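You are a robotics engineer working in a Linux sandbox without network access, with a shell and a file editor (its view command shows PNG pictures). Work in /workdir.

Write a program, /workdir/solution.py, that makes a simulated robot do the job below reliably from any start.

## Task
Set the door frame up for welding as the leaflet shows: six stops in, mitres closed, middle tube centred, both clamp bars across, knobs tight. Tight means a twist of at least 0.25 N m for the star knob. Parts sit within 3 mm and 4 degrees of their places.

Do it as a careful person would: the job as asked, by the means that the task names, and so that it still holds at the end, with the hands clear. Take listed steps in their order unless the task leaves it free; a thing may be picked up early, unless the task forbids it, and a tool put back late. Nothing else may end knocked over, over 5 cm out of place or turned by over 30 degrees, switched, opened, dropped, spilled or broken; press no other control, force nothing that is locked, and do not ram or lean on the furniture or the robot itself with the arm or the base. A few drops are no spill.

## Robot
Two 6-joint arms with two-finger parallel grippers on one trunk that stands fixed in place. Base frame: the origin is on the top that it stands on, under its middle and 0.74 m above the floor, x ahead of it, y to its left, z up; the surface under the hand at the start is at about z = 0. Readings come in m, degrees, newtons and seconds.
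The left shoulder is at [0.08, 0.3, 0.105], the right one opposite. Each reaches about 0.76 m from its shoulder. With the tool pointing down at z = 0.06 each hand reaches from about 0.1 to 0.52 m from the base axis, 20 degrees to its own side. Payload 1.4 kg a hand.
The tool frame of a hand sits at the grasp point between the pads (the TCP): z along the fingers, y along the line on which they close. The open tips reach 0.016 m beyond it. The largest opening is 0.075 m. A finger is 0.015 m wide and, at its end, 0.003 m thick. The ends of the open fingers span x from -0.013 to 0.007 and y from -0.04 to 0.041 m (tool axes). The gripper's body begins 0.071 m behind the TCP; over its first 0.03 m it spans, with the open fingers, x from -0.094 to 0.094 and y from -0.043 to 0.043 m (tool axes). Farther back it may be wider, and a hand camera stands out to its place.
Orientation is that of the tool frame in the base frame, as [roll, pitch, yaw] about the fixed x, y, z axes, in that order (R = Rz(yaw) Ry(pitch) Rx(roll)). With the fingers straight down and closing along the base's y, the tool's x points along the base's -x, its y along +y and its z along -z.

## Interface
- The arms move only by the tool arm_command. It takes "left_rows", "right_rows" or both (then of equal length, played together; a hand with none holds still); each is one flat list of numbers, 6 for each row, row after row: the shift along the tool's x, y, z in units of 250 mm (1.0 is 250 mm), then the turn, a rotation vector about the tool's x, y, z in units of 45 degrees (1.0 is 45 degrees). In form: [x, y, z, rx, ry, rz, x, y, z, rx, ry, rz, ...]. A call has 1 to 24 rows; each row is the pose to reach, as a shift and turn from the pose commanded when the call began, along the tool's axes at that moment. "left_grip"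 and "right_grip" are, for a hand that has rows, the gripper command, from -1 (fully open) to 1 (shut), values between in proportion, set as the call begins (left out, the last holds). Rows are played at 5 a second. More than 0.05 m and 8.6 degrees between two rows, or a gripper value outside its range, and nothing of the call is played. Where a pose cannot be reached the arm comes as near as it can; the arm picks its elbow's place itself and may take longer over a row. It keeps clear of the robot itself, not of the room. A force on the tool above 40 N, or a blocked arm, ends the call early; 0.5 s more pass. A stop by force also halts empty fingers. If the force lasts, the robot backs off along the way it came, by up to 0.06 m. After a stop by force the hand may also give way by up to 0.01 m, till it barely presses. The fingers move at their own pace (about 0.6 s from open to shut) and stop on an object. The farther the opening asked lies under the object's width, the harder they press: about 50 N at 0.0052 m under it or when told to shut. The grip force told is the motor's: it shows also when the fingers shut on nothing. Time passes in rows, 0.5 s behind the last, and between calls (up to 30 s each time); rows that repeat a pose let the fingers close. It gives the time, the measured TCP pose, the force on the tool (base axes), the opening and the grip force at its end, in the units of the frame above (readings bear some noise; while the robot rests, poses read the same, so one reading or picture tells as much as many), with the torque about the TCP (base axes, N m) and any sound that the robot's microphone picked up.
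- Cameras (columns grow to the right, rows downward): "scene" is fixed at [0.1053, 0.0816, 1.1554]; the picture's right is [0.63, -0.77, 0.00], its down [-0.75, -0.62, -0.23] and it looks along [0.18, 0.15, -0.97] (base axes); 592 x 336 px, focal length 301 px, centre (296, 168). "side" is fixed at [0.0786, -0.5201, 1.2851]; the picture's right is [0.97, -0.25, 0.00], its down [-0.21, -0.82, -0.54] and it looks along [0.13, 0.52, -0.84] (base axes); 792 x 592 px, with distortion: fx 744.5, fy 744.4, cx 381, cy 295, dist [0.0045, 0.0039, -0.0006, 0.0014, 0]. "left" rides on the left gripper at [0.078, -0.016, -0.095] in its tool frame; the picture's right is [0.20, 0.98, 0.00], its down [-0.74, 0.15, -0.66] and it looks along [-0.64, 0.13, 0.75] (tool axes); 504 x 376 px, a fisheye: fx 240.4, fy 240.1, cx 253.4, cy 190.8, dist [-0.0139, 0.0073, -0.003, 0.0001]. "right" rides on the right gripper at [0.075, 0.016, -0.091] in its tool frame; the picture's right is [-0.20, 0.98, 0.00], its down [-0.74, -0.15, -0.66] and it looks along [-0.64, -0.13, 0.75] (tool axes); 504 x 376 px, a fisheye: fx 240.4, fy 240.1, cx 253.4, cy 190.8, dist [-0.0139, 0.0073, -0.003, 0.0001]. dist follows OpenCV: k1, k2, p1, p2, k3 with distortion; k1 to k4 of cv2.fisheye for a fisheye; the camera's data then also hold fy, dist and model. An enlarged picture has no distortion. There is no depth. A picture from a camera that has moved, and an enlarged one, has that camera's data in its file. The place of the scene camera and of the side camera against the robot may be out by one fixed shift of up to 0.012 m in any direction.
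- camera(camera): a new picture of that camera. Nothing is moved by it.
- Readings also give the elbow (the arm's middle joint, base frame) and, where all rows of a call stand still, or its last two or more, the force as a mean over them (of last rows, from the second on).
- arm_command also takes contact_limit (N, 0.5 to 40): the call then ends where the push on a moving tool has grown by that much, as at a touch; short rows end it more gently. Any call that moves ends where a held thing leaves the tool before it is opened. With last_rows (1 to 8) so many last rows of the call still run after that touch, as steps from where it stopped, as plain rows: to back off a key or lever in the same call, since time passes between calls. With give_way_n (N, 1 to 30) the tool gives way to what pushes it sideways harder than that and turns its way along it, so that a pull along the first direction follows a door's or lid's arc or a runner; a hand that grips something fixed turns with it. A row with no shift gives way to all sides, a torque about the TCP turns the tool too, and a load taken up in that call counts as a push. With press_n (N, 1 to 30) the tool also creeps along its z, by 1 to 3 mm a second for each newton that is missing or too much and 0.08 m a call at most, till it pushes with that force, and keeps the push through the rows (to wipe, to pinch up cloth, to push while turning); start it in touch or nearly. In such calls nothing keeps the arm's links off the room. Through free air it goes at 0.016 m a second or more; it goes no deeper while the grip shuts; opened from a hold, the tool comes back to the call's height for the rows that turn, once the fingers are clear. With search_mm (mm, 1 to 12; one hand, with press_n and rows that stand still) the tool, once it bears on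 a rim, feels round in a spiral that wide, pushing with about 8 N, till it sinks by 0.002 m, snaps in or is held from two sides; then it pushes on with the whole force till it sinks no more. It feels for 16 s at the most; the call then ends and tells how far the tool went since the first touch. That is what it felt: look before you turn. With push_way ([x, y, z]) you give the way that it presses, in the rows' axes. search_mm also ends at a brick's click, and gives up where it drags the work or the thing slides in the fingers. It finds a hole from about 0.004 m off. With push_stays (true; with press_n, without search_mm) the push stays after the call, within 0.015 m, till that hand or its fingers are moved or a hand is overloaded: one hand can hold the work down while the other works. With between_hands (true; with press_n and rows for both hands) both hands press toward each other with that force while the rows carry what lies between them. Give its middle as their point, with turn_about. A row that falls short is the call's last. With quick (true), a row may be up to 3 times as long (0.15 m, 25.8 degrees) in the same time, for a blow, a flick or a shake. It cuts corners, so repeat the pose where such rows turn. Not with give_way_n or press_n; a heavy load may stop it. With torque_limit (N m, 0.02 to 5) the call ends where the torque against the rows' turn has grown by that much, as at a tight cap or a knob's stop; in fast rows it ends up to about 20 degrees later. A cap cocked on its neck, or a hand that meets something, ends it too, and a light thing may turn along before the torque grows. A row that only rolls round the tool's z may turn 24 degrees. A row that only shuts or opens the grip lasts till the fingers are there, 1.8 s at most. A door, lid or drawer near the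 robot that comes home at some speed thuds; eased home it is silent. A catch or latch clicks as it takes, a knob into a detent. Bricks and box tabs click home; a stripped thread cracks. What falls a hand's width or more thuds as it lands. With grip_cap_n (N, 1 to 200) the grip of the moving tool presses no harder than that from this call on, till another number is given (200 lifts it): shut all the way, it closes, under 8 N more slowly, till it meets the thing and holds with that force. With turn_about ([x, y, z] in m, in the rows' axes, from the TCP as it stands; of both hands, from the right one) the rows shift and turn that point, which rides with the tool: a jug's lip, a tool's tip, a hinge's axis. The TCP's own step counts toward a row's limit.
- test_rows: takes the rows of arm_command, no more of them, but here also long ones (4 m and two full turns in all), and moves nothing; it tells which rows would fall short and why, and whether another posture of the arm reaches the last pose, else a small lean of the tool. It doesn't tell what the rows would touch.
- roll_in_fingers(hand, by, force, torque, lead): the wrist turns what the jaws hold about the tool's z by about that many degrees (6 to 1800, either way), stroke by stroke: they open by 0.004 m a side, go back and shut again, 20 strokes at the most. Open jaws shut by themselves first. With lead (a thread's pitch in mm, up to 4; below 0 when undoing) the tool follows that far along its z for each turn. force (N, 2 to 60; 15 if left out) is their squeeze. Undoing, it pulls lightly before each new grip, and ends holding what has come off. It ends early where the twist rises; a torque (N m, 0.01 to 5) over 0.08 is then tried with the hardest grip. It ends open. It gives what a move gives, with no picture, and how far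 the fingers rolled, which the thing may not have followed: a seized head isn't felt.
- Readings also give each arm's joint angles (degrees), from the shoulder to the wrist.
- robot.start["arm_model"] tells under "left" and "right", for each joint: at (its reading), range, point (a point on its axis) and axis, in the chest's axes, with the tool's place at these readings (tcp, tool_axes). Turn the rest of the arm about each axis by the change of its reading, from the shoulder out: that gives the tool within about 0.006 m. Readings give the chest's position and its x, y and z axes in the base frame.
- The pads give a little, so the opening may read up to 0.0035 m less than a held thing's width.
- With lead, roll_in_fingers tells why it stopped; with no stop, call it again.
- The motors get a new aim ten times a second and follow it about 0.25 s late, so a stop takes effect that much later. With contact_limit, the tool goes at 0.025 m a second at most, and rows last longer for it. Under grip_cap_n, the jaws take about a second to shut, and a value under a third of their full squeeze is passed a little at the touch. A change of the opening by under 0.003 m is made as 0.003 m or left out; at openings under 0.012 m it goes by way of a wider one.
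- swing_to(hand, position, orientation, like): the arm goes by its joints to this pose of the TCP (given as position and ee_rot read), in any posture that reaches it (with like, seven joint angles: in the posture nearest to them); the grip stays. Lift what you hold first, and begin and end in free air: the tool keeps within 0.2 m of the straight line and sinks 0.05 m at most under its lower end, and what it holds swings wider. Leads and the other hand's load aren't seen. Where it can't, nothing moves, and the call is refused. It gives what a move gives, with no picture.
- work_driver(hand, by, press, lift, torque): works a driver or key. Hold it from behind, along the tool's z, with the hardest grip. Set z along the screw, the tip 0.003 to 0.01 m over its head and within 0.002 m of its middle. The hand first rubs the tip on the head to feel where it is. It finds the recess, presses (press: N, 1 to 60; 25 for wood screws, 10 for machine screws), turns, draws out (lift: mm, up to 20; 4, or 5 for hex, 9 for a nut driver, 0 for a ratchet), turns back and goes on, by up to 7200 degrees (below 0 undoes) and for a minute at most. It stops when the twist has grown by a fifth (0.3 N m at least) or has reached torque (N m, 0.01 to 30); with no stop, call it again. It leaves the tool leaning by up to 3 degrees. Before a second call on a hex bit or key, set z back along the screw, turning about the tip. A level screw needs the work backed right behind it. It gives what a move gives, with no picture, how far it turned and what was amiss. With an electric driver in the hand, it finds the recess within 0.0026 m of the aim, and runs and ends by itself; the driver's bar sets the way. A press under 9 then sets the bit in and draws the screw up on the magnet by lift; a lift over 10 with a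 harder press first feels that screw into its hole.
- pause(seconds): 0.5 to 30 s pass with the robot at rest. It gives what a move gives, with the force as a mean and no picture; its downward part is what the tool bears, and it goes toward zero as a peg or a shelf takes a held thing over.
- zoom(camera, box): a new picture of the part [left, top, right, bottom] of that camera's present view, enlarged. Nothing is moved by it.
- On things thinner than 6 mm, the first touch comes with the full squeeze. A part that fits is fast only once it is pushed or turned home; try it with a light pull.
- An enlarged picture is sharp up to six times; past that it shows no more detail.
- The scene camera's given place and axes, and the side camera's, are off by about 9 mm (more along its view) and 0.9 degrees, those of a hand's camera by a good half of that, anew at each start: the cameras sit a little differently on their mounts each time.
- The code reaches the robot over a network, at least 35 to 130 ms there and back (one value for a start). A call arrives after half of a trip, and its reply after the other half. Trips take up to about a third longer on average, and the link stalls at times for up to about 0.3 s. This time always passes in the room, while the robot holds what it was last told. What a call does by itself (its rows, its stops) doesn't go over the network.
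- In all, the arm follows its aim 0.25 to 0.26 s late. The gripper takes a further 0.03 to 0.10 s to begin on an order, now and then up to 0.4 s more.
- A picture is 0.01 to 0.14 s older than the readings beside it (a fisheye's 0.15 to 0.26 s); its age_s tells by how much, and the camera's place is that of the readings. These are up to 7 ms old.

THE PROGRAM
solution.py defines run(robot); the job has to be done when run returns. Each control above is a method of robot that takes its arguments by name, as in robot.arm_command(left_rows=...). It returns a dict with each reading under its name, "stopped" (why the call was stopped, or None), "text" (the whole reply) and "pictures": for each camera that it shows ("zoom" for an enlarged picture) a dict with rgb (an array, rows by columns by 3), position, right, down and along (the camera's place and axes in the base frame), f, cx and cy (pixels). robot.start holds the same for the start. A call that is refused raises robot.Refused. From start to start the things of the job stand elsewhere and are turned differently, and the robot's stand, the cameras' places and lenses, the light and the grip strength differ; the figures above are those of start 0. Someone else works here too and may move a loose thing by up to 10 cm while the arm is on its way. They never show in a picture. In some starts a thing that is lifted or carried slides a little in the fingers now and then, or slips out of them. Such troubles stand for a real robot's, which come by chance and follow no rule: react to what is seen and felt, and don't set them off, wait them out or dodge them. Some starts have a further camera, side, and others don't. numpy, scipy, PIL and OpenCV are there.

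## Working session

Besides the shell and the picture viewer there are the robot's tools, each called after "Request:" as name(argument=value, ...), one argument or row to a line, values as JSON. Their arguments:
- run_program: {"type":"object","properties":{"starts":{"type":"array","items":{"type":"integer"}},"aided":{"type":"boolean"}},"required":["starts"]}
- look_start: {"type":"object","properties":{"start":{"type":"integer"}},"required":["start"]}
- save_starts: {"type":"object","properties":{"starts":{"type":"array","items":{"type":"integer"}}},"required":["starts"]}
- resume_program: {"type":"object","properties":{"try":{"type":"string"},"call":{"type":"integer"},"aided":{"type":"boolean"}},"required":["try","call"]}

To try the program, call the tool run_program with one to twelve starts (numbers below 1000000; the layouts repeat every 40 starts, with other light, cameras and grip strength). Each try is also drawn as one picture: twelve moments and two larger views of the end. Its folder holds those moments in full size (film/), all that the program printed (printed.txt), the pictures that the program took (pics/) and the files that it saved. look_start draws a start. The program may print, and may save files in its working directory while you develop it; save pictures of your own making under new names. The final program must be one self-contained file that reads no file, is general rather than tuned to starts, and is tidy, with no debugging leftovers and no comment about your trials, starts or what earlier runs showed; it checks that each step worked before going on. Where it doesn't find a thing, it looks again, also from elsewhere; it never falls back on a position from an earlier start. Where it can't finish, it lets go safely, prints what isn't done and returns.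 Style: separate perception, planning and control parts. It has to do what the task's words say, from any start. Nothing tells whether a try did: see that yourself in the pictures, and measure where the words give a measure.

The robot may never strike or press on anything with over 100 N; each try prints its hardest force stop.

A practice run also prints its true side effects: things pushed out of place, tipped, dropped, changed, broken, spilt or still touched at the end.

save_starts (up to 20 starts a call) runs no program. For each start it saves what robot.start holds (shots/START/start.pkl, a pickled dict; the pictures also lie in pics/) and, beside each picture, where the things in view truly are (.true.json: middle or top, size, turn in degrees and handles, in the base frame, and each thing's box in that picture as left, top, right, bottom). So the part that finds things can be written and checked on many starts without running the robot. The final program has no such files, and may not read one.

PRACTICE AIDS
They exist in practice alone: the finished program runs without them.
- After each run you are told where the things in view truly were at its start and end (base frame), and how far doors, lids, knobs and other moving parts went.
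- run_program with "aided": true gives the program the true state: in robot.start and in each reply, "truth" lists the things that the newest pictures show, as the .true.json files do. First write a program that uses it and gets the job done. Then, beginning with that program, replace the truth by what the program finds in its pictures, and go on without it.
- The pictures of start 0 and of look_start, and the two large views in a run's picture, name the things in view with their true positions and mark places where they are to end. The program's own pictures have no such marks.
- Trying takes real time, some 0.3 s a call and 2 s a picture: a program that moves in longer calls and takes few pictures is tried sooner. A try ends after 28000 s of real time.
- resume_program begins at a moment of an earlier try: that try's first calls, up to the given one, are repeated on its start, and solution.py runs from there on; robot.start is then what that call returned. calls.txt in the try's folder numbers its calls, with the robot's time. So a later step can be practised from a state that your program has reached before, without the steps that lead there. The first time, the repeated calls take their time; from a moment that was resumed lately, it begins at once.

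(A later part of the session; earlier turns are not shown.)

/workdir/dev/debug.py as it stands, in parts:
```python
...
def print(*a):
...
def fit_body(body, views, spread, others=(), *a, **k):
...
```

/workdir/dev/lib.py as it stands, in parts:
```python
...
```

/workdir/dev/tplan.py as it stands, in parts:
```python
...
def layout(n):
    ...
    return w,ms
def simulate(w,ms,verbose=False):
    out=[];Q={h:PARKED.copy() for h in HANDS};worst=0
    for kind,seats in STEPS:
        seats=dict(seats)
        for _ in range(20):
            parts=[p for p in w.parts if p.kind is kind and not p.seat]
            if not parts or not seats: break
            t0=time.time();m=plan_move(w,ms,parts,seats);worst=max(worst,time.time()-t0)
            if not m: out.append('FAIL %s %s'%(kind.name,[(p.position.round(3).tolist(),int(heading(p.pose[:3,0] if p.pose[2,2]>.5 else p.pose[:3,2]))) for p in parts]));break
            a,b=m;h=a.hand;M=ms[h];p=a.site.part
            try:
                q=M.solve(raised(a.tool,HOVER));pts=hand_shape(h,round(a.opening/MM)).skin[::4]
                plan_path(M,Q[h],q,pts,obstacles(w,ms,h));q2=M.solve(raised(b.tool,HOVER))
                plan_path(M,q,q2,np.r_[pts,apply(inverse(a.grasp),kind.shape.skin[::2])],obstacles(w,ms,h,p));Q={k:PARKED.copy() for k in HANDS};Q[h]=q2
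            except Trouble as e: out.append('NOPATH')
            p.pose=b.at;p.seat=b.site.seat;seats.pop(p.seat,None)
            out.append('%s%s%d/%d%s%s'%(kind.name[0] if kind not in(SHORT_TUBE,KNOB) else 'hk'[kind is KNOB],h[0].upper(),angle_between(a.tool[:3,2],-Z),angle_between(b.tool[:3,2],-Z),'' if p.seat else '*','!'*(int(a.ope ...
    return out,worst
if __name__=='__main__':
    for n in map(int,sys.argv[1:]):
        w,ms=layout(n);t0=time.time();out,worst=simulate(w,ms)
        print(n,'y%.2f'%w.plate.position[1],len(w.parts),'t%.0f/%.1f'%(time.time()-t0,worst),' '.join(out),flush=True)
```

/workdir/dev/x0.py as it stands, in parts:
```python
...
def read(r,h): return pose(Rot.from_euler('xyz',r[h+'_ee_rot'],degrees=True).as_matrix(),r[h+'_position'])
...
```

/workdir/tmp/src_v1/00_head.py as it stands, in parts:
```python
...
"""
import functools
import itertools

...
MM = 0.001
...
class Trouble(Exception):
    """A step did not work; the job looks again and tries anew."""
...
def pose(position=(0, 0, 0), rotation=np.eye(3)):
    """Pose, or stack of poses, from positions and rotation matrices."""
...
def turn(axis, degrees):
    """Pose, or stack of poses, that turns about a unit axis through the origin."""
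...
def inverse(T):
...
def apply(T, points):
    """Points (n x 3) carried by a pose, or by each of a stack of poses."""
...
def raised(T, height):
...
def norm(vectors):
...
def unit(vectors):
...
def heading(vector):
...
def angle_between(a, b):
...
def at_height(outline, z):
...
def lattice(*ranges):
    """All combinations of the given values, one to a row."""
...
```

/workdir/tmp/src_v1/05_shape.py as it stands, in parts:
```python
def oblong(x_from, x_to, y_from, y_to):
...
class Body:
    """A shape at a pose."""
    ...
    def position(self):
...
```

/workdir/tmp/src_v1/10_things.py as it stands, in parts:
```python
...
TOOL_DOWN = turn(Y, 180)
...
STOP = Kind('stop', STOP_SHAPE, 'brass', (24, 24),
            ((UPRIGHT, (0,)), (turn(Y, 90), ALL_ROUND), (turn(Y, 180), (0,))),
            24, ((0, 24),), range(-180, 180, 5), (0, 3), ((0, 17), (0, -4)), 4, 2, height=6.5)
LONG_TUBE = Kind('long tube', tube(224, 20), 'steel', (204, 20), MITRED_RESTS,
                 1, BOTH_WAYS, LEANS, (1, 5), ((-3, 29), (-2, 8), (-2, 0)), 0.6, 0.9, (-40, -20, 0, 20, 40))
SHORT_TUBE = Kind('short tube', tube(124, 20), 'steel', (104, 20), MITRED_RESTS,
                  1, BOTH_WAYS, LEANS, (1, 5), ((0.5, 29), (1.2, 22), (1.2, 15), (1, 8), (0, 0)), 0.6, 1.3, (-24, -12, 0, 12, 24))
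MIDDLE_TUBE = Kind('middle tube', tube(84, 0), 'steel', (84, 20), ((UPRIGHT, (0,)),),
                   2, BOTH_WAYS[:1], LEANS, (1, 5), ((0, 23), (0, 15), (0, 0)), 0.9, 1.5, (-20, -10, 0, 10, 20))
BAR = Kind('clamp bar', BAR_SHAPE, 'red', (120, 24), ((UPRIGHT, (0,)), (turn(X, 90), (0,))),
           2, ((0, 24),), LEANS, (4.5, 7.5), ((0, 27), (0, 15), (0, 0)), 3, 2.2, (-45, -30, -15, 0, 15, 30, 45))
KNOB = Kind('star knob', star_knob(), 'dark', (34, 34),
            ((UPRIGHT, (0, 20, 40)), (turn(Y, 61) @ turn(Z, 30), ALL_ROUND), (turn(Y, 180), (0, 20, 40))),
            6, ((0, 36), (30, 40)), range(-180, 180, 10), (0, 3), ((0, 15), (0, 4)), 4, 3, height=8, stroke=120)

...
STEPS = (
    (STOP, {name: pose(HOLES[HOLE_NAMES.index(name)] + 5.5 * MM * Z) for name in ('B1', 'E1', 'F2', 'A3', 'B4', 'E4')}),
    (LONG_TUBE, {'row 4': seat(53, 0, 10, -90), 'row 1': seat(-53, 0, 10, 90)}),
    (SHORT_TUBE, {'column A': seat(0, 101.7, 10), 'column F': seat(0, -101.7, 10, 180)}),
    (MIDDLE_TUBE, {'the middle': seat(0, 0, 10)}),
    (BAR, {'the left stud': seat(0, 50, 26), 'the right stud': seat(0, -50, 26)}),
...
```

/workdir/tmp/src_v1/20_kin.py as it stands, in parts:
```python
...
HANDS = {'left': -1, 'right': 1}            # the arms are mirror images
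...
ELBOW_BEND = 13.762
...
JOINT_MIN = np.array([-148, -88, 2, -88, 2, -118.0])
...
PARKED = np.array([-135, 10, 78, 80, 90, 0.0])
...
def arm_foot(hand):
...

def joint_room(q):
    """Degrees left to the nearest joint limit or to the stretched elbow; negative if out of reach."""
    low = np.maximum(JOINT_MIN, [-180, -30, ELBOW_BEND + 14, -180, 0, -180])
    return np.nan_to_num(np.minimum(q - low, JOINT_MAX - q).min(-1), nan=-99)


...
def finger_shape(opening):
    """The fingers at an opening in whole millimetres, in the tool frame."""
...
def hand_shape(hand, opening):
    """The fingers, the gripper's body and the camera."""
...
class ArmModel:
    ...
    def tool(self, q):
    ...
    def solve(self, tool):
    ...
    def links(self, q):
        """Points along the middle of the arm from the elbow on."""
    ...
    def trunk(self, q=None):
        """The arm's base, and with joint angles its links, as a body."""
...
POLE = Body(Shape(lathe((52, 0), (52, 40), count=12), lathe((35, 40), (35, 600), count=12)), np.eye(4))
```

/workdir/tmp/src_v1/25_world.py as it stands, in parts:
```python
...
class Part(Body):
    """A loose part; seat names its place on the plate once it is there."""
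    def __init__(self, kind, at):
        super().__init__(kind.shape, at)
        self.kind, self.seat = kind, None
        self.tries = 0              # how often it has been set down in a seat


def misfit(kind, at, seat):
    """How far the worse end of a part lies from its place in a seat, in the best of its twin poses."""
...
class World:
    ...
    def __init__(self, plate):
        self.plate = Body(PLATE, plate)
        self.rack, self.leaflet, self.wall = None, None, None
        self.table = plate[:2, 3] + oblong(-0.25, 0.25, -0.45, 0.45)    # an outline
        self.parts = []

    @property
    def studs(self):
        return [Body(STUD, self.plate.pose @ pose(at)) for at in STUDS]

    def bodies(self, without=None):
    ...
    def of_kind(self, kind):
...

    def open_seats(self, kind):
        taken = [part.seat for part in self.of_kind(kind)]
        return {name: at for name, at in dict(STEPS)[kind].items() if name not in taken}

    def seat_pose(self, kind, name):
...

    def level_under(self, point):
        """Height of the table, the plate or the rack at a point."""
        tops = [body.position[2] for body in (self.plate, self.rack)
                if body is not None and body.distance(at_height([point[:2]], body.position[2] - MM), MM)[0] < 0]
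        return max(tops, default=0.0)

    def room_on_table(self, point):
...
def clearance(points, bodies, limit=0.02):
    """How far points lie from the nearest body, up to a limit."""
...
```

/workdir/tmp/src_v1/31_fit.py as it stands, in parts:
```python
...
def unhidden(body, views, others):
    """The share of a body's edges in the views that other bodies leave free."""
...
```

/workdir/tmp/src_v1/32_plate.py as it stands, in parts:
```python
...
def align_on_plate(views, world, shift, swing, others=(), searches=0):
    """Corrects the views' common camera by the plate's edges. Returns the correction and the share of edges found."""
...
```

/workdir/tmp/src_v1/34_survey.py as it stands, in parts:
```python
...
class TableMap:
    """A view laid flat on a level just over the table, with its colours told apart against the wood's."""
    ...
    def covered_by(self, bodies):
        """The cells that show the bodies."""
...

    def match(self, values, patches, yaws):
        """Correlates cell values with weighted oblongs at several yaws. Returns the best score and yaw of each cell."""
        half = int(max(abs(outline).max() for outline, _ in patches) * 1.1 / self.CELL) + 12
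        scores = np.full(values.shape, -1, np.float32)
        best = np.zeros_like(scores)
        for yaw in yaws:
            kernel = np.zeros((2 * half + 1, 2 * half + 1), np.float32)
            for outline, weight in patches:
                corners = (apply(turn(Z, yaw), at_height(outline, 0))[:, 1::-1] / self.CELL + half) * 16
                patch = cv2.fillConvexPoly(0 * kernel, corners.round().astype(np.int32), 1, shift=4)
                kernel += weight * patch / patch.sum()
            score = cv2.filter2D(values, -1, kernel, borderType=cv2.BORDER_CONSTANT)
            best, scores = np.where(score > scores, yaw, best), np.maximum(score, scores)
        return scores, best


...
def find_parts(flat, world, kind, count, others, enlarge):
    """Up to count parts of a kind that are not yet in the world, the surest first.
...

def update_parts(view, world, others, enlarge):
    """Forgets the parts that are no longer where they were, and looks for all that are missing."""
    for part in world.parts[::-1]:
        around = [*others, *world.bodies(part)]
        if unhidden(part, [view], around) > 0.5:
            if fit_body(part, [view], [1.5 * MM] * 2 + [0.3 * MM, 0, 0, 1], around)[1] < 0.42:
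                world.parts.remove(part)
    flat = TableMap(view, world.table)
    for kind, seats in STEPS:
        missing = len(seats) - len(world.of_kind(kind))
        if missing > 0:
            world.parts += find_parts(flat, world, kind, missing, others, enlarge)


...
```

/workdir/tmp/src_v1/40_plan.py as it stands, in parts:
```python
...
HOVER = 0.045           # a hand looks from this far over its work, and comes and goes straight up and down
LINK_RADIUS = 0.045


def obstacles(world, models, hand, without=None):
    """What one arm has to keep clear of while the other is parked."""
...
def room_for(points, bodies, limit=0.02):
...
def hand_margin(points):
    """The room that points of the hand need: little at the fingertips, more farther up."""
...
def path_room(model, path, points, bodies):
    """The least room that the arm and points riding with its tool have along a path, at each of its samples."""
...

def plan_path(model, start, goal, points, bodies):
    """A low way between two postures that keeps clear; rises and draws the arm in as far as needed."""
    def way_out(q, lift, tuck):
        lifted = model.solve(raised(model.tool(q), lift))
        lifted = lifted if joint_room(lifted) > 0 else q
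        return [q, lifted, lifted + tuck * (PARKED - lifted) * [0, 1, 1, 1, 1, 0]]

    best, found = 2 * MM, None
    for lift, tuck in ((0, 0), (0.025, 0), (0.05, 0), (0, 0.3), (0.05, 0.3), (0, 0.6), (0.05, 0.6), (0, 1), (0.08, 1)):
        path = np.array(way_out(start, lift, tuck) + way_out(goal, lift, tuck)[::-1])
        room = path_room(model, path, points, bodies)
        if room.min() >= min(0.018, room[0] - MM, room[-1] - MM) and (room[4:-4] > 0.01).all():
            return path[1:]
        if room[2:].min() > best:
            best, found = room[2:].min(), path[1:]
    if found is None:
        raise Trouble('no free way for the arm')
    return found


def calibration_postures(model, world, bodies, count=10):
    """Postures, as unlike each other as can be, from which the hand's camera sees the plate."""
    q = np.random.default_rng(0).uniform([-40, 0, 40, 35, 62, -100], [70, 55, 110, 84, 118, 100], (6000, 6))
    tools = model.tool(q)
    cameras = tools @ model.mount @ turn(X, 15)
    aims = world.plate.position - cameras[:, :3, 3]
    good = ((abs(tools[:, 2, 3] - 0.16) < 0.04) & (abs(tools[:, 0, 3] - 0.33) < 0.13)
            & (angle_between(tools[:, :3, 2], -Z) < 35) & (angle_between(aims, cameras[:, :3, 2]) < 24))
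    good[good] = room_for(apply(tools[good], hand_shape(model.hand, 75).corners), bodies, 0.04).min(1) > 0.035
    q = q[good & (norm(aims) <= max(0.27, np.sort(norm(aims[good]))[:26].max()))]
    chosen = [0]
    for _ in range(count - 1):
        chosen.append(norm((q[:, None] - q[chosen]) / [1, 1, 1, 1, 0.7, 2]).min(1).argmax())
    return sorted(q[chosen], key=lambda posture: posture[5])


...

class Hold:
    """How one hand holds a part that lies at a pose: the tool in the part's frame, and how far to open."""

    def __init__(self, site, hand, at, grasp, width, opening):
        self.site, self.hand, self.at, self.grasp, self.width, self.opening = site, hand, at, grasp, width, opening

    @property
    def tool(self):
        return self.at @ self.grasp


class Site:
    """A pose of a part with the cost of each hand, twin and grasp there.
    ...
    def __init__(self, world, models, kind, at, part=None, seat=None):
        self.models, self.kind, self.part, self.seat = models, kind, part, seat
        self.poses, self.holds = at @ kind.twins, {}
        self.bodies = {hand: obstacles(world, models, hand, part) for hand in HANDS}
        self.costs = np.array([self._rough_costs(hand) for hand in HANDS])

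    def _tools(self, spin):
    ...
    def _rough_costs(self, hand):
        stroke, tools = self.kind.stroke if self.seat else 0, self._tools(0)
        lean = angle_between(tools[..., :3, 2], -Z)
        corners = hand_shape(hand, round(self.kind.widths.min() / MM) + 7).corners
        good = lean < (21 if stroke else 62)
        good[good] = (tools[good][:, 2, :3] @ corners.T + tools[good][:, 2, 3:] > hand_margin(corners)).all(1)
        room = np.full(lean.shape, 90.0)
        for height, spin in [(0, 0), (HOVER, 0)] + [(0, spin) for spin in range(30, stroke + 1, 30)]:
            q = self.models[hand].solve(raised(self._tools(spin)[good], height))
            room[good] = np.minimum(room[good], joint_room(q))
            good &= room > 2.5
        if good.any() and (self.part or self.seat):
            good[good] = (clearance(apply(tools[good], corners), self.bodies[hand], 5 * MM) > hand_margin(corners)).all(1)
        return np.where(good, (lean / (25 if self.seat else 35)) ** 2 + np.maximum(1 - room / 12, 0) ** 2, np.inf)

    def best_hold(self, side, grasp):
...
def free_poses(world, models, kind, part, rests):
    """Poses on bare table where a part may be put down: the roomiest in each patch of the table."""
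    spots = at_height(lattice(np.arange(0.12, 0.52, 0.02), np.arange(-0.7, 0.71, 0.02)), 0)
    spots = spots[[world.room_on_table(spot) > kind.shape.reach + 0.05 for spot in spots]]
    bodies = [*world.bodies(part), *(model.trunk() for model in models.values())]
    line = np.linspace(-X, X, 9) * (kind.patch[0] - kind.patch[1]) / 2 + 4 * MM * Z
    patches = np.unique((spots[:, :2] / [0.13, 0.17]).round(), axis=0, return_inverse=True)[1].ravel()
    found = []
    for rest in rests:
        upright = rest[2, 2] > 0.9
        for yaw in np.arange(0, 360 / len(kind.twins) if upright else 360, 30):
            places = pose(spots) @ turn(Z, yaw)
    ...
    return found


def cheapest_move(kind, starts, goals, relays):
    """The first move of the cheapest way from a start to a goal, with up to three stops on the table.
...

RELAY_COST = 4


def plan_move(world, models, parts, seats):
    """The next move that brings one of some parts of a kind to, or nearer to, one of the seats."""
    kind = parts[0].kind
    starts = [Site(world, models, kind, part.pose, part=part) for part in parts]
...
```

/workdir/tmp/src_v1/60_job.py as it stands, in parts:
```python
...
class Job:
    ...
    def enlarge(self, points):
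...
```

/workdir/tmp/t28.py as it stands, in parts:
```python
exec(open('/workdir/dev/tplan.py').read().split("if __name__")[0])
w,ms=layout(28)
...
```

```bash
cd /workdir && python3 - <<'EOF'
p='src/20_kin.py'; s=open(p).read()
s=s.replace('''def joint_room(q):
    """Degrees left to the nearest joint limit or to the stretched elbow; negative if out of reach."""
    low = np.maximum(JOINT_MIN, [-180, -30, ELBOW_BEND + 14, -180, 0, -180])''','''def joint_room(q, bend=14):
    """Degrees left to the nearest joint limit or to the elbow's least bend; negative if out of reach."""
    low = np.maximum(JOINT_MIN, [-180, -30, ELBOW_BEND + bend, -180, 0, -180])''')
open(p,'w').write(s)

p='src/10_things.py'; s=open(p).read()
s=s.replace("((-3, 29), (-2, 8), (-2, 0)), 0.6, 0.9,","((-2, 29), (-1.5, 9), (0, 1.5)), 0.5, 1.2,")
s=s.replace("((0.5, 29), (1.2, 22), (1.2, 15), (1, 8), (0, 0)), 0.6, 1.3,","((0.8, 29), (1, 22), (1, 15), (1, 8), (0, 1.5)), 0.6, 1.5,")
s=s.replace("((0, 23), (0, 15), (0, 0)), 0.9, 1.5,","((0, 23), (0, 15), (0, 1.5)), 0.9, 1.7,")
s=s.replace("((0, 27), (0, 15), (0, 0)), 3, 2.2,","((0, 27), (0, 15), (0, 1)), 3, 2.2,")
s=s.replace("height=8, stroke=120)","height=8, stroke=126)")
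s=s.replace("seat(53, 0, 10, -90), 'row 1': seat(-53, 0, 10, 90)","seat(52.6, 0, 10, -90), 'row 1': seat(-52.6, 0, 10, 90)")
s=s.replace("seat(0, 101.7, 10), 'column F': seat(0, -101.7, 10, 180)","seat(0, 101.9, 10), 'column F': seat(0, -101.9, 10, 180)")
open(p,'w').write(s)

p='src/25_world.py'; s=open(p).read()
s=s.replace('''        self.kind, self.seat = kind, None
        self.tries = 0              # how often it has been set down in a seat
''','''        self.kind, self.seat = kind, None
''')
s=s.replace('''        self.parts = []

''','''        self.parts = []
        self.settings = collections.Counter()   # how often each kind was set down in each of its seats
        self.tight = set()                      # the seats whose knobs are tight
        self.failures = []                      # hands, each with a tool pose that came to nothing

''')
s=s.replace('''    def open_seats(self, kind):''','''    def loose(self, kind=None):
        return [part for part in self.parts if not part.seat and kind in (None, part.kind)]

    def open_seats(self, kind):''')
s=s.replace('''    def level_under(self''','''    def misfit(self, part):
        return misfit(part.kind, part.pose, self.seat_pose(part.kind, part.seat))

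    def level_under(self''')
open(p,'w').write(s)
p='src/00_head.py'; s=open(p).read()
s=s.replace("import functools\n","import collections\nimport functools\n")
open(p,'w').write(s)

p='src/34_survey.py'; s=open(p).read()
s=s[:s.index("def update_parts")]+'''def check_seats(views, flat, world, others):
    """Measures how the parts sit in their seats, forgets those that are gone and notes those that have come."""
    align_on_plate(views, world, 1 * MM, 0.05, others)
    for kind, seats in STEPS:
        known = {part.seat: part for part in world.of_kind(kind)}
        spread = {STOP: [MM, MM, 0, 0, 0, 0], KNOB: [MM, MM, 3 * MM, 0, 0, 15]}.get(kind, [2 * MM, 2 * MM, 0, 0, 0, 1.5])
        for name in seats:
            if name not in known and len(world.of_kind(kind)) == len(seats):
                continue
            seat = world.seat_pose(kind, name)
            part = known.get(name) or Part(kind, seat)
            around = [*others, *world.bodies(part)]
            place, share = fit_body(part, views, spread, around, seat[:3, :3])
            colour = flat.colour_of(Part(kind, place), world, others)
            if name not in known and share > 0.5 and colour > 0.5:
                part.seat = name
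                world.parts.append(part)
            elif name in known and share + colour < 0.75 and unhidden(part, views, around) > 0.3:
                world.parts.remove(part)
            if share > 0.4:
                part.pose = place if kind is not STOP else seat


def update_parts(view, world, others, enlarge):
    """Forgets the parts that are no longer where they were, and looks for all that are missing."""
    for part in world.loose():
        around = [*others, *world.bodies(part)]
        if unhidden(part, [view], around) > 0.5:
            if fit_body(part, [view], [1.5 * MM] * 2 + [0.3 * MM, 0, 0, 1], around)[1] < 0.42:
                world.parts.remove(part)
    flat = TableMap(view, world.table)
    if world.settings or world.failures:
        frame = apply(world.plate.pose, at_height(oblong(-0.088, 0.088, -0.138, 0.138), 0.015))
        check_seats(enlarge(frame), flat, world, others)
    for kind, seats in STEPS:
        missing = len(seats) - len(world.of_kind(kind))
        if missing > 0:
            world.parts += find_parts(flat, world, kind, missing, others, enlarge)


'''
s=s.replace('''    def match(self, values''','''    def colour_of(self, part, world, others):
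        """How much of its kind's colour shows at a part's place, where no higher part covers it."""
        higher = [other for other in world.parts if other.position[2] > part.position[2] + 5 * MM]
        top = Body(part.shape, raised(part.pose, 0))
        cells = self.covered_by([top]) & ~self.covered_by([*others, *higher]) & self.seen
        return np.percentile(self.colour(part.kind.colour, world.plate)[cells], 60) if cells.any() else 0

    def match(self, values''').replace('''        top = Body(part.shape, raised(part.pose, 0))
        cells = self.covered_by([top])''','''        cells = self.covered_by([part])''')
open(p,'w').write(s)

p='src/40_plan.py'; s=open(p).read()
s=s.replace('''        self.models, self.kind, self.part, self.seat = models, kind, part, seat
''','''        self.models, self.kind, self.part, self.seat, self.failures = models, kind, part, seat, world.failures
''')
s=s.replace('''        for height, spin in [(0, 0), (HOVER, 0)] + [(0, spin) for spin in range(30, stroke + 1, 30)]:
            q = self.models[hand].solve(raised(self._tools(spin)[good], height))
            room[good] = np.minimum(room[good], joint_room(q))
''','''        for height, spin in [(0, 0), (HOVER, 0)] + [(0, spin) for spin in range(stroke, 0, -32)]:
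            q = self.models[hand].solve(raised(self._tools(spin)[good], height))
            room[good] = np.minimum(room[good], joint_room(q, 6 if height else 14))
''')
s=s.replace('''        return np.where(good, (lean / (25 if self.seat else 35)) ** 2 + np.maximum(1 - room / 12, 0) ** 2, np.inf)
''','''        costs = (lean / (25 if self.seat else 35)) ** 2 + np.maximum(1 - room / 12, 0) ** 2
        return np.where(good, costs + failure_cost(self.failures, hand, tools), np.inf)
''')
s=s.replace('''class Hold:''','''def failure_cost(failures, hand, tools):
    """What tool poses cost for being like those that came to nothing."""
    def alike(failed):
        return (norm(tools[..., :3, 3] - failed[:3, 3]) < 0.02) & ((tools * failed)[..., :3, :3].sum((-1, -2)) > 2.8)

    return 1.5 * sum(alike(failed) for name, failed in failures if name == hand)


class Hold:''')
s=s.replace("\n\nRELAY_COST = 4\n\n\n","\n\n").replace("LINK_RADIUS = 0.045\n","LINK_RADIUS = 0.045\nRELAY_COST = 4          # of putting a part down on the way, against a cost of 1 for an awkward grasp\n")
s=s.rstrip('\n')+'''


def plan_clearing(world, models, part):
    """A move that takes a part to bare table."""
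    kind = part.kind
    rests = [rest for rest, _ in kind.rests]
    goals = [Site(world, models, kind, at) for at in free_poses(world, models, kind, None, rests)]
    found = goals and cheapest_move(kind, [Site(world, models, kind, part.pose, part=part)], goals, [])
    return found and found[0]


# ---- raking parts that no hand can grasp where they lie

Rake = collections.namedtuple('Rake', 'hand part start end')


def rake_tool(hand, part, face, lean, roll):
    """The pose of shut fingers that lean over a part from behind, their tips just over the ground."""
    tilt = turn(Y, lean) @ turn(Z, roll) @ TOOL_DOWN
    frame = pose(at_height(part.position[:2], part.corners[:, 2].min())) @ turn(Z, face)
    points, corners = apply(tilt, finger_shape(0).skin), apply(inverse(frame), part.corners)
    up = 3 * MM - points[:, 2].min()
    front = points[points[:, 2] + up < corners[:, 2].max() + 3 * MM, 0].max()
    return frame @ pose([corners[:, 0].min() - 7 * MM - front, 0, up]) @ tilt


def plan_rake(world, models, parts):
    """The rake that leaves one of some parts where it is best to grasp, or else nearest to an arm."""
    feet, outcomes = np.array([arm_foot(hand) for hand in HANDS]), []
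    for part in parts:
        kind, others = part.kind, world.bodies(part)
        if kind.patch[0] > kind.patch[1]:
            ways = lattice(heading(part.pose[:3, 0]) + np.array([-90, 90]), (-25, 0, 25))
        else:
            ways = lattice(range(0, 360, 30), [0])
        for (face, aside), length in itertools.product(ways, (0.03, 0.06, 0.09)):
            way = turn(Z, face + aside)[:3, 0]
            sweep = pose(np.linspace(0.01 * way, length * way, 8) + 2 * MM * Z) @ part.pose
            points = apply(sweep, part.shape.skin)
            if clearance(points, others).min() > 1.5 * MM and world.room_on_table(sweep[-1, :3, 3]) > kind.shape.reach:
                cost = Site(world, models, kind, pose(length * way) @ part.pose, part=part).costs.min()
                cost = min(cost, 20 * norm(feet - sweep[-1, :3, 3]).min()) + abs(aside) / 50
                outcomes.append((cost + max(1 - clearance(points[-1], others).min() / 0.02, 0), part, face, way, length))
    for _, part, face, way, length in sorted(outcomes, key=lambda outcome: outcome[0]):
        for lean, hand, roll in itertools.product((10, 20, 28, 35, 42), HANDS, (-90, 90)):
            model, bodies = models[hand], obstacles(world, models, hand, part)
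            start = rake_tool(hand, part, face, lean, roll)
            tools = pose(np.linspace(0 * way, (length + 0.01) * way, 5)) @ start
            tools = np.r_[tools, raised(tools[[0, -1]], HOVER)]
            q, skin = model.solve(tools), hand_shape(hand, 0).skin
            if (joint_room(q).min() > 4 and failure_cost(world.failures, hand, start) < 3
                    and (room_for(apply(tools, skin), bodies) > hand_margin(skin)).all()
                    and clearance(model.links(q), bodies, 0.06).min() > LINK_RADIUS):
                return Rake(hand, part, start, tools[4])
    return None


# ---- the next thing to do

def wants_work(world, part, current):
    """Whether a seated part needs a hand again; one of an earlier step only if it is nearly out of bounds."""
    if part.kind is KNOB:
        return part.seat not in world.tight
    settings = world.settings[part.kind, part.seat]
    leeway = part.kind.leeway + 0.4 * MM * max(settings - 2, 0) if part.kind is current else np.inf
    return settings < 10 and world.misfit(part) > min(leeway, 2.4 * MM)


def plan_next(world, models):
    """The next move or rake; a kind of which a part has to be found first; or None if nothing more can be done."""
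    begun = [kind for kind, _ in STEPS if any(part.seat for part in world.of_kind(kind))]
    for kind, seats in STEPS:
        for part in world.of_kind(kind):
            if part.seat and (kind is KNOB or not world.tight) and wants_work(world, part, begun[-1]):
                move = plan_move(world, models, [part], {part.seat: seats[part.seat]})
                if move:
                    return move
        seats, loose = world.open_seats(kind), world.loose(kind)
        if not seats:
            continue
        if not loose:
            return kind
        for part in world.loose():
            if world.level_under(part.position) == world.plate.position[2]:
                move = plan_move(world, models, [part], seats) if part.kind is kind else plan_clearing(world, models, part)
                if move:
                    return move
        action = plan_move(world, models, loose, seats) or plan_rake(world, models, loose)
        for part in world.loose():
            if not action and part not in loose and clearance(part.corners, loose, 0.08).min() < 0.08:
                action = plan_clearing(world, models, part)
        return action
    return None


'''
s=s.replace("def rake_tool(hand, part,","def rake_tool(part,").replace("rake_tool(hand, part, face","rake_tool(part, face")
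open(p,'w').write(s)

p='dev/tplan.py'; s=open(p).read()
a=s.index("def simulate"); b=s.index("if __name__")
s=s[:a]+'''def simulate(w,ms,verbose=False):
    out=[];Q={h:PARKED.copy() for h in HANDS};worst=0
    for _ in range(45):
        t0=time.time();m=plan_next(w,ms);worst=max(worst,time.time()-t0)
        if isinstance(m,Kind): out.append('MISSING '+m.name); break
        if not m:
            if w.loose(): out.append('FAIL %s'%[(p.kind.name,p.position.round(3).tolist(),int(heading(p.pose[:3,0] if p.pose[2,2]>.5 else p.pose[:3,2]))) for p in w.loose()][:2])
            break
        if isinstance(m,Rake):
            M=ms[m.hand];d=(m.end-m.start)[:3,3];m.part.pose=pose(d-.01*unit(d))@m.part.pose
            out.append('RAKE%s%d/%d'%(m.hand[0].upper(),angle_between(m.start[:3,2],-Z),norm(d)*1e3))
            try: plan_path(M,PARKED,M.solve(raised(m.start,HOVER)),hand_shape(m.hand,0).skin[::4],obstacles(w,ms,m.hand))
            except Trouble: out.append('NOPATH0')
            continue
        a,b=m;h=a.hand;M=ms[h];p=a.site.part;kind=p.kind;stage=0
        try:
            q=M.solve(raised(a.tool,HOVER));pts=hand_shape(h,round(a.opening/MM)).skin[::4]
            plan_path(M,PARKED,q,pts,obstacles(w,ms,h));q2=M.solve(raised(b.tool,HOVER));stage=1
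            plan_path(M,q,q2,np.r_[pts,apply(inverse(a.grasp),kind.shape.skin[::2])],obstacles(w,ms,h,p));stage=2
            plan_path(M,q2,PARKED,pts,obstacles(w,ms,h,p))
        except Trouble as e:
            out.append('NOPATH%d'%stage)
            if verbose: yield stage,a,b
        p.pose=b.at;p.seat=b.site.seat
        if p.seat and kind is KNOB: w.tight.add(p.seat)
        out.append('%s%s%d/%d%s%s'%(kind.name[0] if kind not in(SHORT_TUBE,KNOB) else 'hk'[kind is KNOB],h[0].upper(),angle_between(a.tool[:3,2],-Z),angle_between(b.tool[:3,2],-Z),'' if p.seat else '*','!'*(int(a.opening-a.width<.008)+int(b.opening-b.width<.008))))
    yield out,worst
'''+s[b:].replace("out,worst=simulate(w,ms)","out,worst=next(simulate(w,ms))")
open(p,'w').write(s)
EOF
cat > tp.sh <<'EOF'
#!/bin/sh
cd /workdir; python3 dev/tplan.py $(seq 0 2 38) > tmp/pa0.txt 2>&1 &
python3 dev/tplan.py $(seq 1 2 39) > tmp/pa1.txt 2>&1; wait; cat tmp/pa0.txt tmp/pa1.txt | sort -n > tmp/plan_all.txt
grep -E "FAIL|NOPATH|RAKE|MISS|Error|line" tmp/plan_all.txt | sed -E 's/ [slhmk][LR][0-9]+\/[0-9]+( |$)/ /g; s/ [slhmk][LR][0-9]+\/[0-9]+( |$)/ /g' | cut -c1-220
EOF
chmod +x tp.sh; ./tp.sh
```

```text
4 y0.25 15 t20/1.5 sL0/0 lL10/10 hL0/0* cL20/20 RAKER28/100 cR10/10* cL0/0 
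6 y-0.25 15 t10/1.2 sR0/0 lL30/30 cR0/0 RAKER28/99 cR0/0 kR40/40* 
9 y-0.15 15 t20/3.1 sR0/0 sR0/0* hR10/10 hL0/0* cR10/10 RAKER28/99 cR0/0 
10 y0.25 15 t25/3.5 sL5/5 sR0/0* sL45/45* hL0/0 RAKEL20/100 cL10/10 cL30/30 kR0/0* 
11 y0.15 15 t15/1.3 sL0/0 lL0/0 cR20/20 NOPATH1 cR30/30* cL0/0 kR0/0* 
16 y0.15 15 t17/2.5 sL0/0 lL10/10 cL10/10 cR20/20 kR0/0* NOPATH1 kR30/30* 
17 y0.15 15 t22/2.4 sL0/0 sR0/0* lL20/20* mL0/0 cL10/10 RAKER20/69 cR20/20 kR0/0* kR10/10* 
22 y0.25 15 t17/2.9 NOPATH1 sL10/10 hL10/10 cL0/0 cL30/30 kR0/0* kR0/0* 
23 y0.25 14 t5/1.3 sL10/10 MISSING stop
26 y0.25 15 t16/2.0 sL0/0 lL30/30 hL0/0* cL20/20 RAKER20/99 cR0/0* cL0/0 kR0/0* 
27 y0.25 15 t16/1.7 sL0/0 RAKEL28/99 hL0/0* cR10/10* cL0/0 cR10/10* cL0/0 
30 y0.15 15 t23/2.8 sL0/0 lL10/10 hL0/0* cR20/20 NOPATH1 cR30/30* cL0/0 kR0/0* kR10/10* 
32 y0.25 15 t12/1.7 sL0/0 RAKEL10/70 mL0/0 cL10/10 cL30/30 kR50/50* 
35 y-0.15 15 t15/2.9 sR0/0 NOPATH1 sR45/45* hR0/0 cR0/0 cR10/10 kR30/30* 
```

```bash
cd /workdir && cat > tmp/tnp.py <<'EOF'
exec(open('/workdir/dev/tplan.py').read().split("if __name__")[0])
for n in map(int,sys.argv[1:]):
    w,ms=layout(n); r=next(simulate(w,ms,True))
    stage,a,b=r; h=a.hand; M=ms[h]; p=a.site.part
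    q=M.solve(raised(a.tool,HOVER));q2=M.solve(raised(b.tool,HOVER));pts=hand_shape(h,round(a.opening/MM)).skin[::4]
    pts=np.r_[pts,apply(inverse(a.grasp),p.kind.shape.skin[::2])]
    print(n,h,p.kind.name,a.at[:3,3],b.at[:3,3],q.round(),q2.round())
    for B in obstacles(w,ms,h,p):
        r=path_room(M,np.array([q,q2]),pts,[B])
        if r.min()<.012: print('  ',[k for k,v in vars(w).items() if v is B] or B.position,(r*1e3).round().astype(int)[::max(len(r)//20,1)])
EOF
python3 tmp/tnp.py 11 16 22 30 35
```

```text
11 right clamp bar [ 0.61 -0.19  0.01] [ 0.12 -0.1   0.01] [ 17.  59.  32.  69. 113.  47.] [ 92. -14. 131.  65. 120.  93.]
   [0. 0. 0.] [ 20  20  20  20  20  20  20  20  20  20  20  20  20  20  20  20  20  20  15  -4 -16 -29 -19  -2  14  20]
16 right star knob [ 0.59 -0.14  0.01] [ 0.12 -0.08  0.01] [ 15.  50.  47.  54.  80. -17.] [ 87. -11. 126.  63. 120.  87.]
   [0. 0. 0.] [ 20  20  20  20  20  20  20  20  20  20  20  20  20  20  20   6 -11 -18 -10  -1  11]
22 left stop [0.05 0.08 0.02] [0.27 0.17 0.03] [103. -13. 126.  67.  90. -98.] [ 26.   4. 109.  67.  90.  26.]
   [0. 0. 0.] [ 11   9  -1 -10   4  20  20  20  20  20  20  20  20  20  20  20  20  20  20  20]
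30 right clamp bar [0.49 0.05 0.01] [ 0.14 -0.08  0.01] [ 37.  51.  47.  55.  77. -23.] [ 83. -11. 128.  58. 120.  82.]
   [0.35 0.1  0.02] [20 20 20 20 20 20 14  5 -2 16 20 20 20 20 20 20 20 20 20 20 20]
   [0. 0. 0.] [20 20 20 20 20 20 20 20 20 20 20 20 20 20 20  8 -4 -9 -7 -1  7]
   [0.27 0.07 0.03] [20 20 20 20 20 20 20 20 20 20 16 13 12 20 20 20 20 20 20 20 20]
   [0.42 0.07 0.03] [20 13  6  5  5 12 20 20 20 20 20 20 20 20 20 20 20 20 20 20 20]
   [0.4  0.15 0.03] [20 20 12 13 13 11 11 17 20 20 20 20 20 20 20 20 20 20 20 20 20]
   [0.35 0.05 0.03] [20 20 12 14 16 19 20 20 20 19 16 15 14 19 20 20 20 20 20 20 20]
   [0.35 0.1  0.05] [20 20 16 10  1  0 -1  0  2  2  8 17 20 20 20 20 20 20 20 20 20]
35 right stop [ 0.51 -0.23  0.01] [ 0.12 -0.12  0.02] [ -5.  45.  60.  82.  45. -99.] [123. -11. 145.  63. 132. -65.]
   ['plate'] [20 20 13  9  6  3  1 -1 -3 -4  1 11 18 20 20 20 20 20 20 20 20 20]
   [ 0.35 -0.1   0.02] [20 20 20 20 20  7  1  6 20 20 20 20 20 20 20 20 20 20 20 20 20 20]
   [0. 0. 0.] [ 20  20  20  20  20  20  20  20  20  20  20  20  20  20  20   7 -17 -24 -11  11  20  20]
   [ 0.27 -0.07  0.03] [20 20 20 20 20 20 20 18 -5 -5 -5 14 20 20 20 20 20 20 20 20 20 20]
```

```bash
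cd /workdir && python3 - <<'EOF'
p='src/40_plan.py'; s=open(p).read()
a=s.index("def plan_path"); b=s.index("def calibration_postures")
s=s[:a]+'''def ways_between(model, start, goal):
    """Paths between two postures: first low ones, then with the arm raised and drawn in, then roundabout ones."""
    def way_out(q, lift, tuck):
        lifted = model.solve(raised(model.tool(q), lift))
        lifted = lifted if joint_room(lifted) > 0 else q
        return [q, lifted, lifted + tuck * (PARKED - lifted) * [0, 1, 1, 1, 1, 0]]

    for lift, tuck in ((0, 0), (0.025, 0), (0.05, 0), (0, 0.3), (0.05, 0.3), (0, 0.6), (0.05, 0.6), (0, 1), (0.08, 1)):
        yield np.array(way_out(start, lift, tuck) + way_out(goal, lift, tuck)[::-1])
    rng = np.random.default_rng(0)
    for _ in range(150):
        first, last = way_out(start, 0.03, 0)[:2], way_out(goal, 0.03, 0)[1::-1]
        via = first[1] + rng.uniform(size=6) * (last[0] - first[1]) + rng.normal(size=6) * [15, 12, 15, 12, 15, 20]
        if joint_room(via) > 2:
            yield np.array([*first, via, *last])


def plan_path(model, start, goal, points, bodies):
    """The first way between two postures that keeps well clear, or else the roomiest."""
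    best, found = 2 * MM, None
    for path in ways_between(model, start, goal):
        room = path_room(model, path, points, bodies)
        if room.min() >= min(0.018, room[0] - MM, room[-1] - MM) and (room[4:-4] > 0.01).all():
            return path[1:]
        if room[2:].min() > best:
            best, found = room[2:].min(), path[1:]
    if found is None:
        raise Trouble('no free way for the arm')
    return found


'''+s[b:]
s=s.replace('''    bodies = [*world.bodies(part), *(model.trunk() for model in models.values())]
''','''    spots = spots[norm(spots - POLE.position) > 0.17]
    bodies = [*world.bodies(part), *(model.trunk() for model in models.values())]
''')
open(p,'w').write(s)
EOF
./tp.sh; cut -d' ' -f1,4 tmp/plan_all.txt | tr '\n' ' '
```

```text
4 y0.25 15 t27/2.3 sL0/0 lL10/10 hL0/0* cL20/20 RAKER28/100 cR10/10* cL0/0 
6 y-0.25 15 t11/1.2 sR0/0 lL30/30 cR0/0 RAKER28/99 cR0/0 kR40/40* 
9 y-0.15 15 t15/2.5 sR0/0 sR0/0* hR10/10 hL0/0* cR10/10 RAKER28/99 cR0/0 
10 y0.25 15 t49/3.0 sL5/5 sR0/0* sL45/45* hL0/0 RAKEL20/100 cL10/10 cL30/30 kR0/0* 
17 y0.15 15 t20/2.5 sL0/0 sR0/0* lL20/20* mL0/0 cL10/10 RAKER20/69 cR20/20 kR0/0* kR10/10* 
23 y0.25 14 t5/1.2 sL10/10 MISSING stop
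26 y0.25 15 t18/1.5 sL0/0 lL30/30 hL0/0* cL20/20 RAKER20/99 cR0/0* cL0/0 kR0/0* 
27 y0.25 15 t16/1.6 sL0/0 RAKEL28/99 hL0/0* cR10/10* cL0/0 cR10/10* cL0/0 
32 y0.25 15 t16/2.5 sL0/0 RAKEL10/70 mL0/0 cL10/10 cL30/30 kR50/50* 
0 t19/2.2 1 t58/3.0 2 t13/2.1 3 t11/1.5 4 t27/2.3 5 t14/1.9 6 t11/1.2 7 t62/1.8 8 t18/1.9 9 t15/2.5 10 t49/3.0 11 t17/2.3 12 t13/1.6 13 t16/1.6 14 t9/1.0 15 t10/1.1 16 t16/1.8 17 t20/2.5 18 t12/1.1 19 t49/2.0 20 t11/1.7 21 t11/2.0 22 t18/1.6 23 t5/1.2 24 t53/1.9 25 t11/1.8 26 t18/1.5 27 t16/1.6 28 t13/1.8 29 t10/1.6 30 t30/2.3 31 t13/1.0 32 t16/2.5 33 t14/1.7 34 t34/2.3 35 t23/3.5 36 t12/1.6 37 t16/2.2 38 t17/1.6 39 t15/2.1 
```

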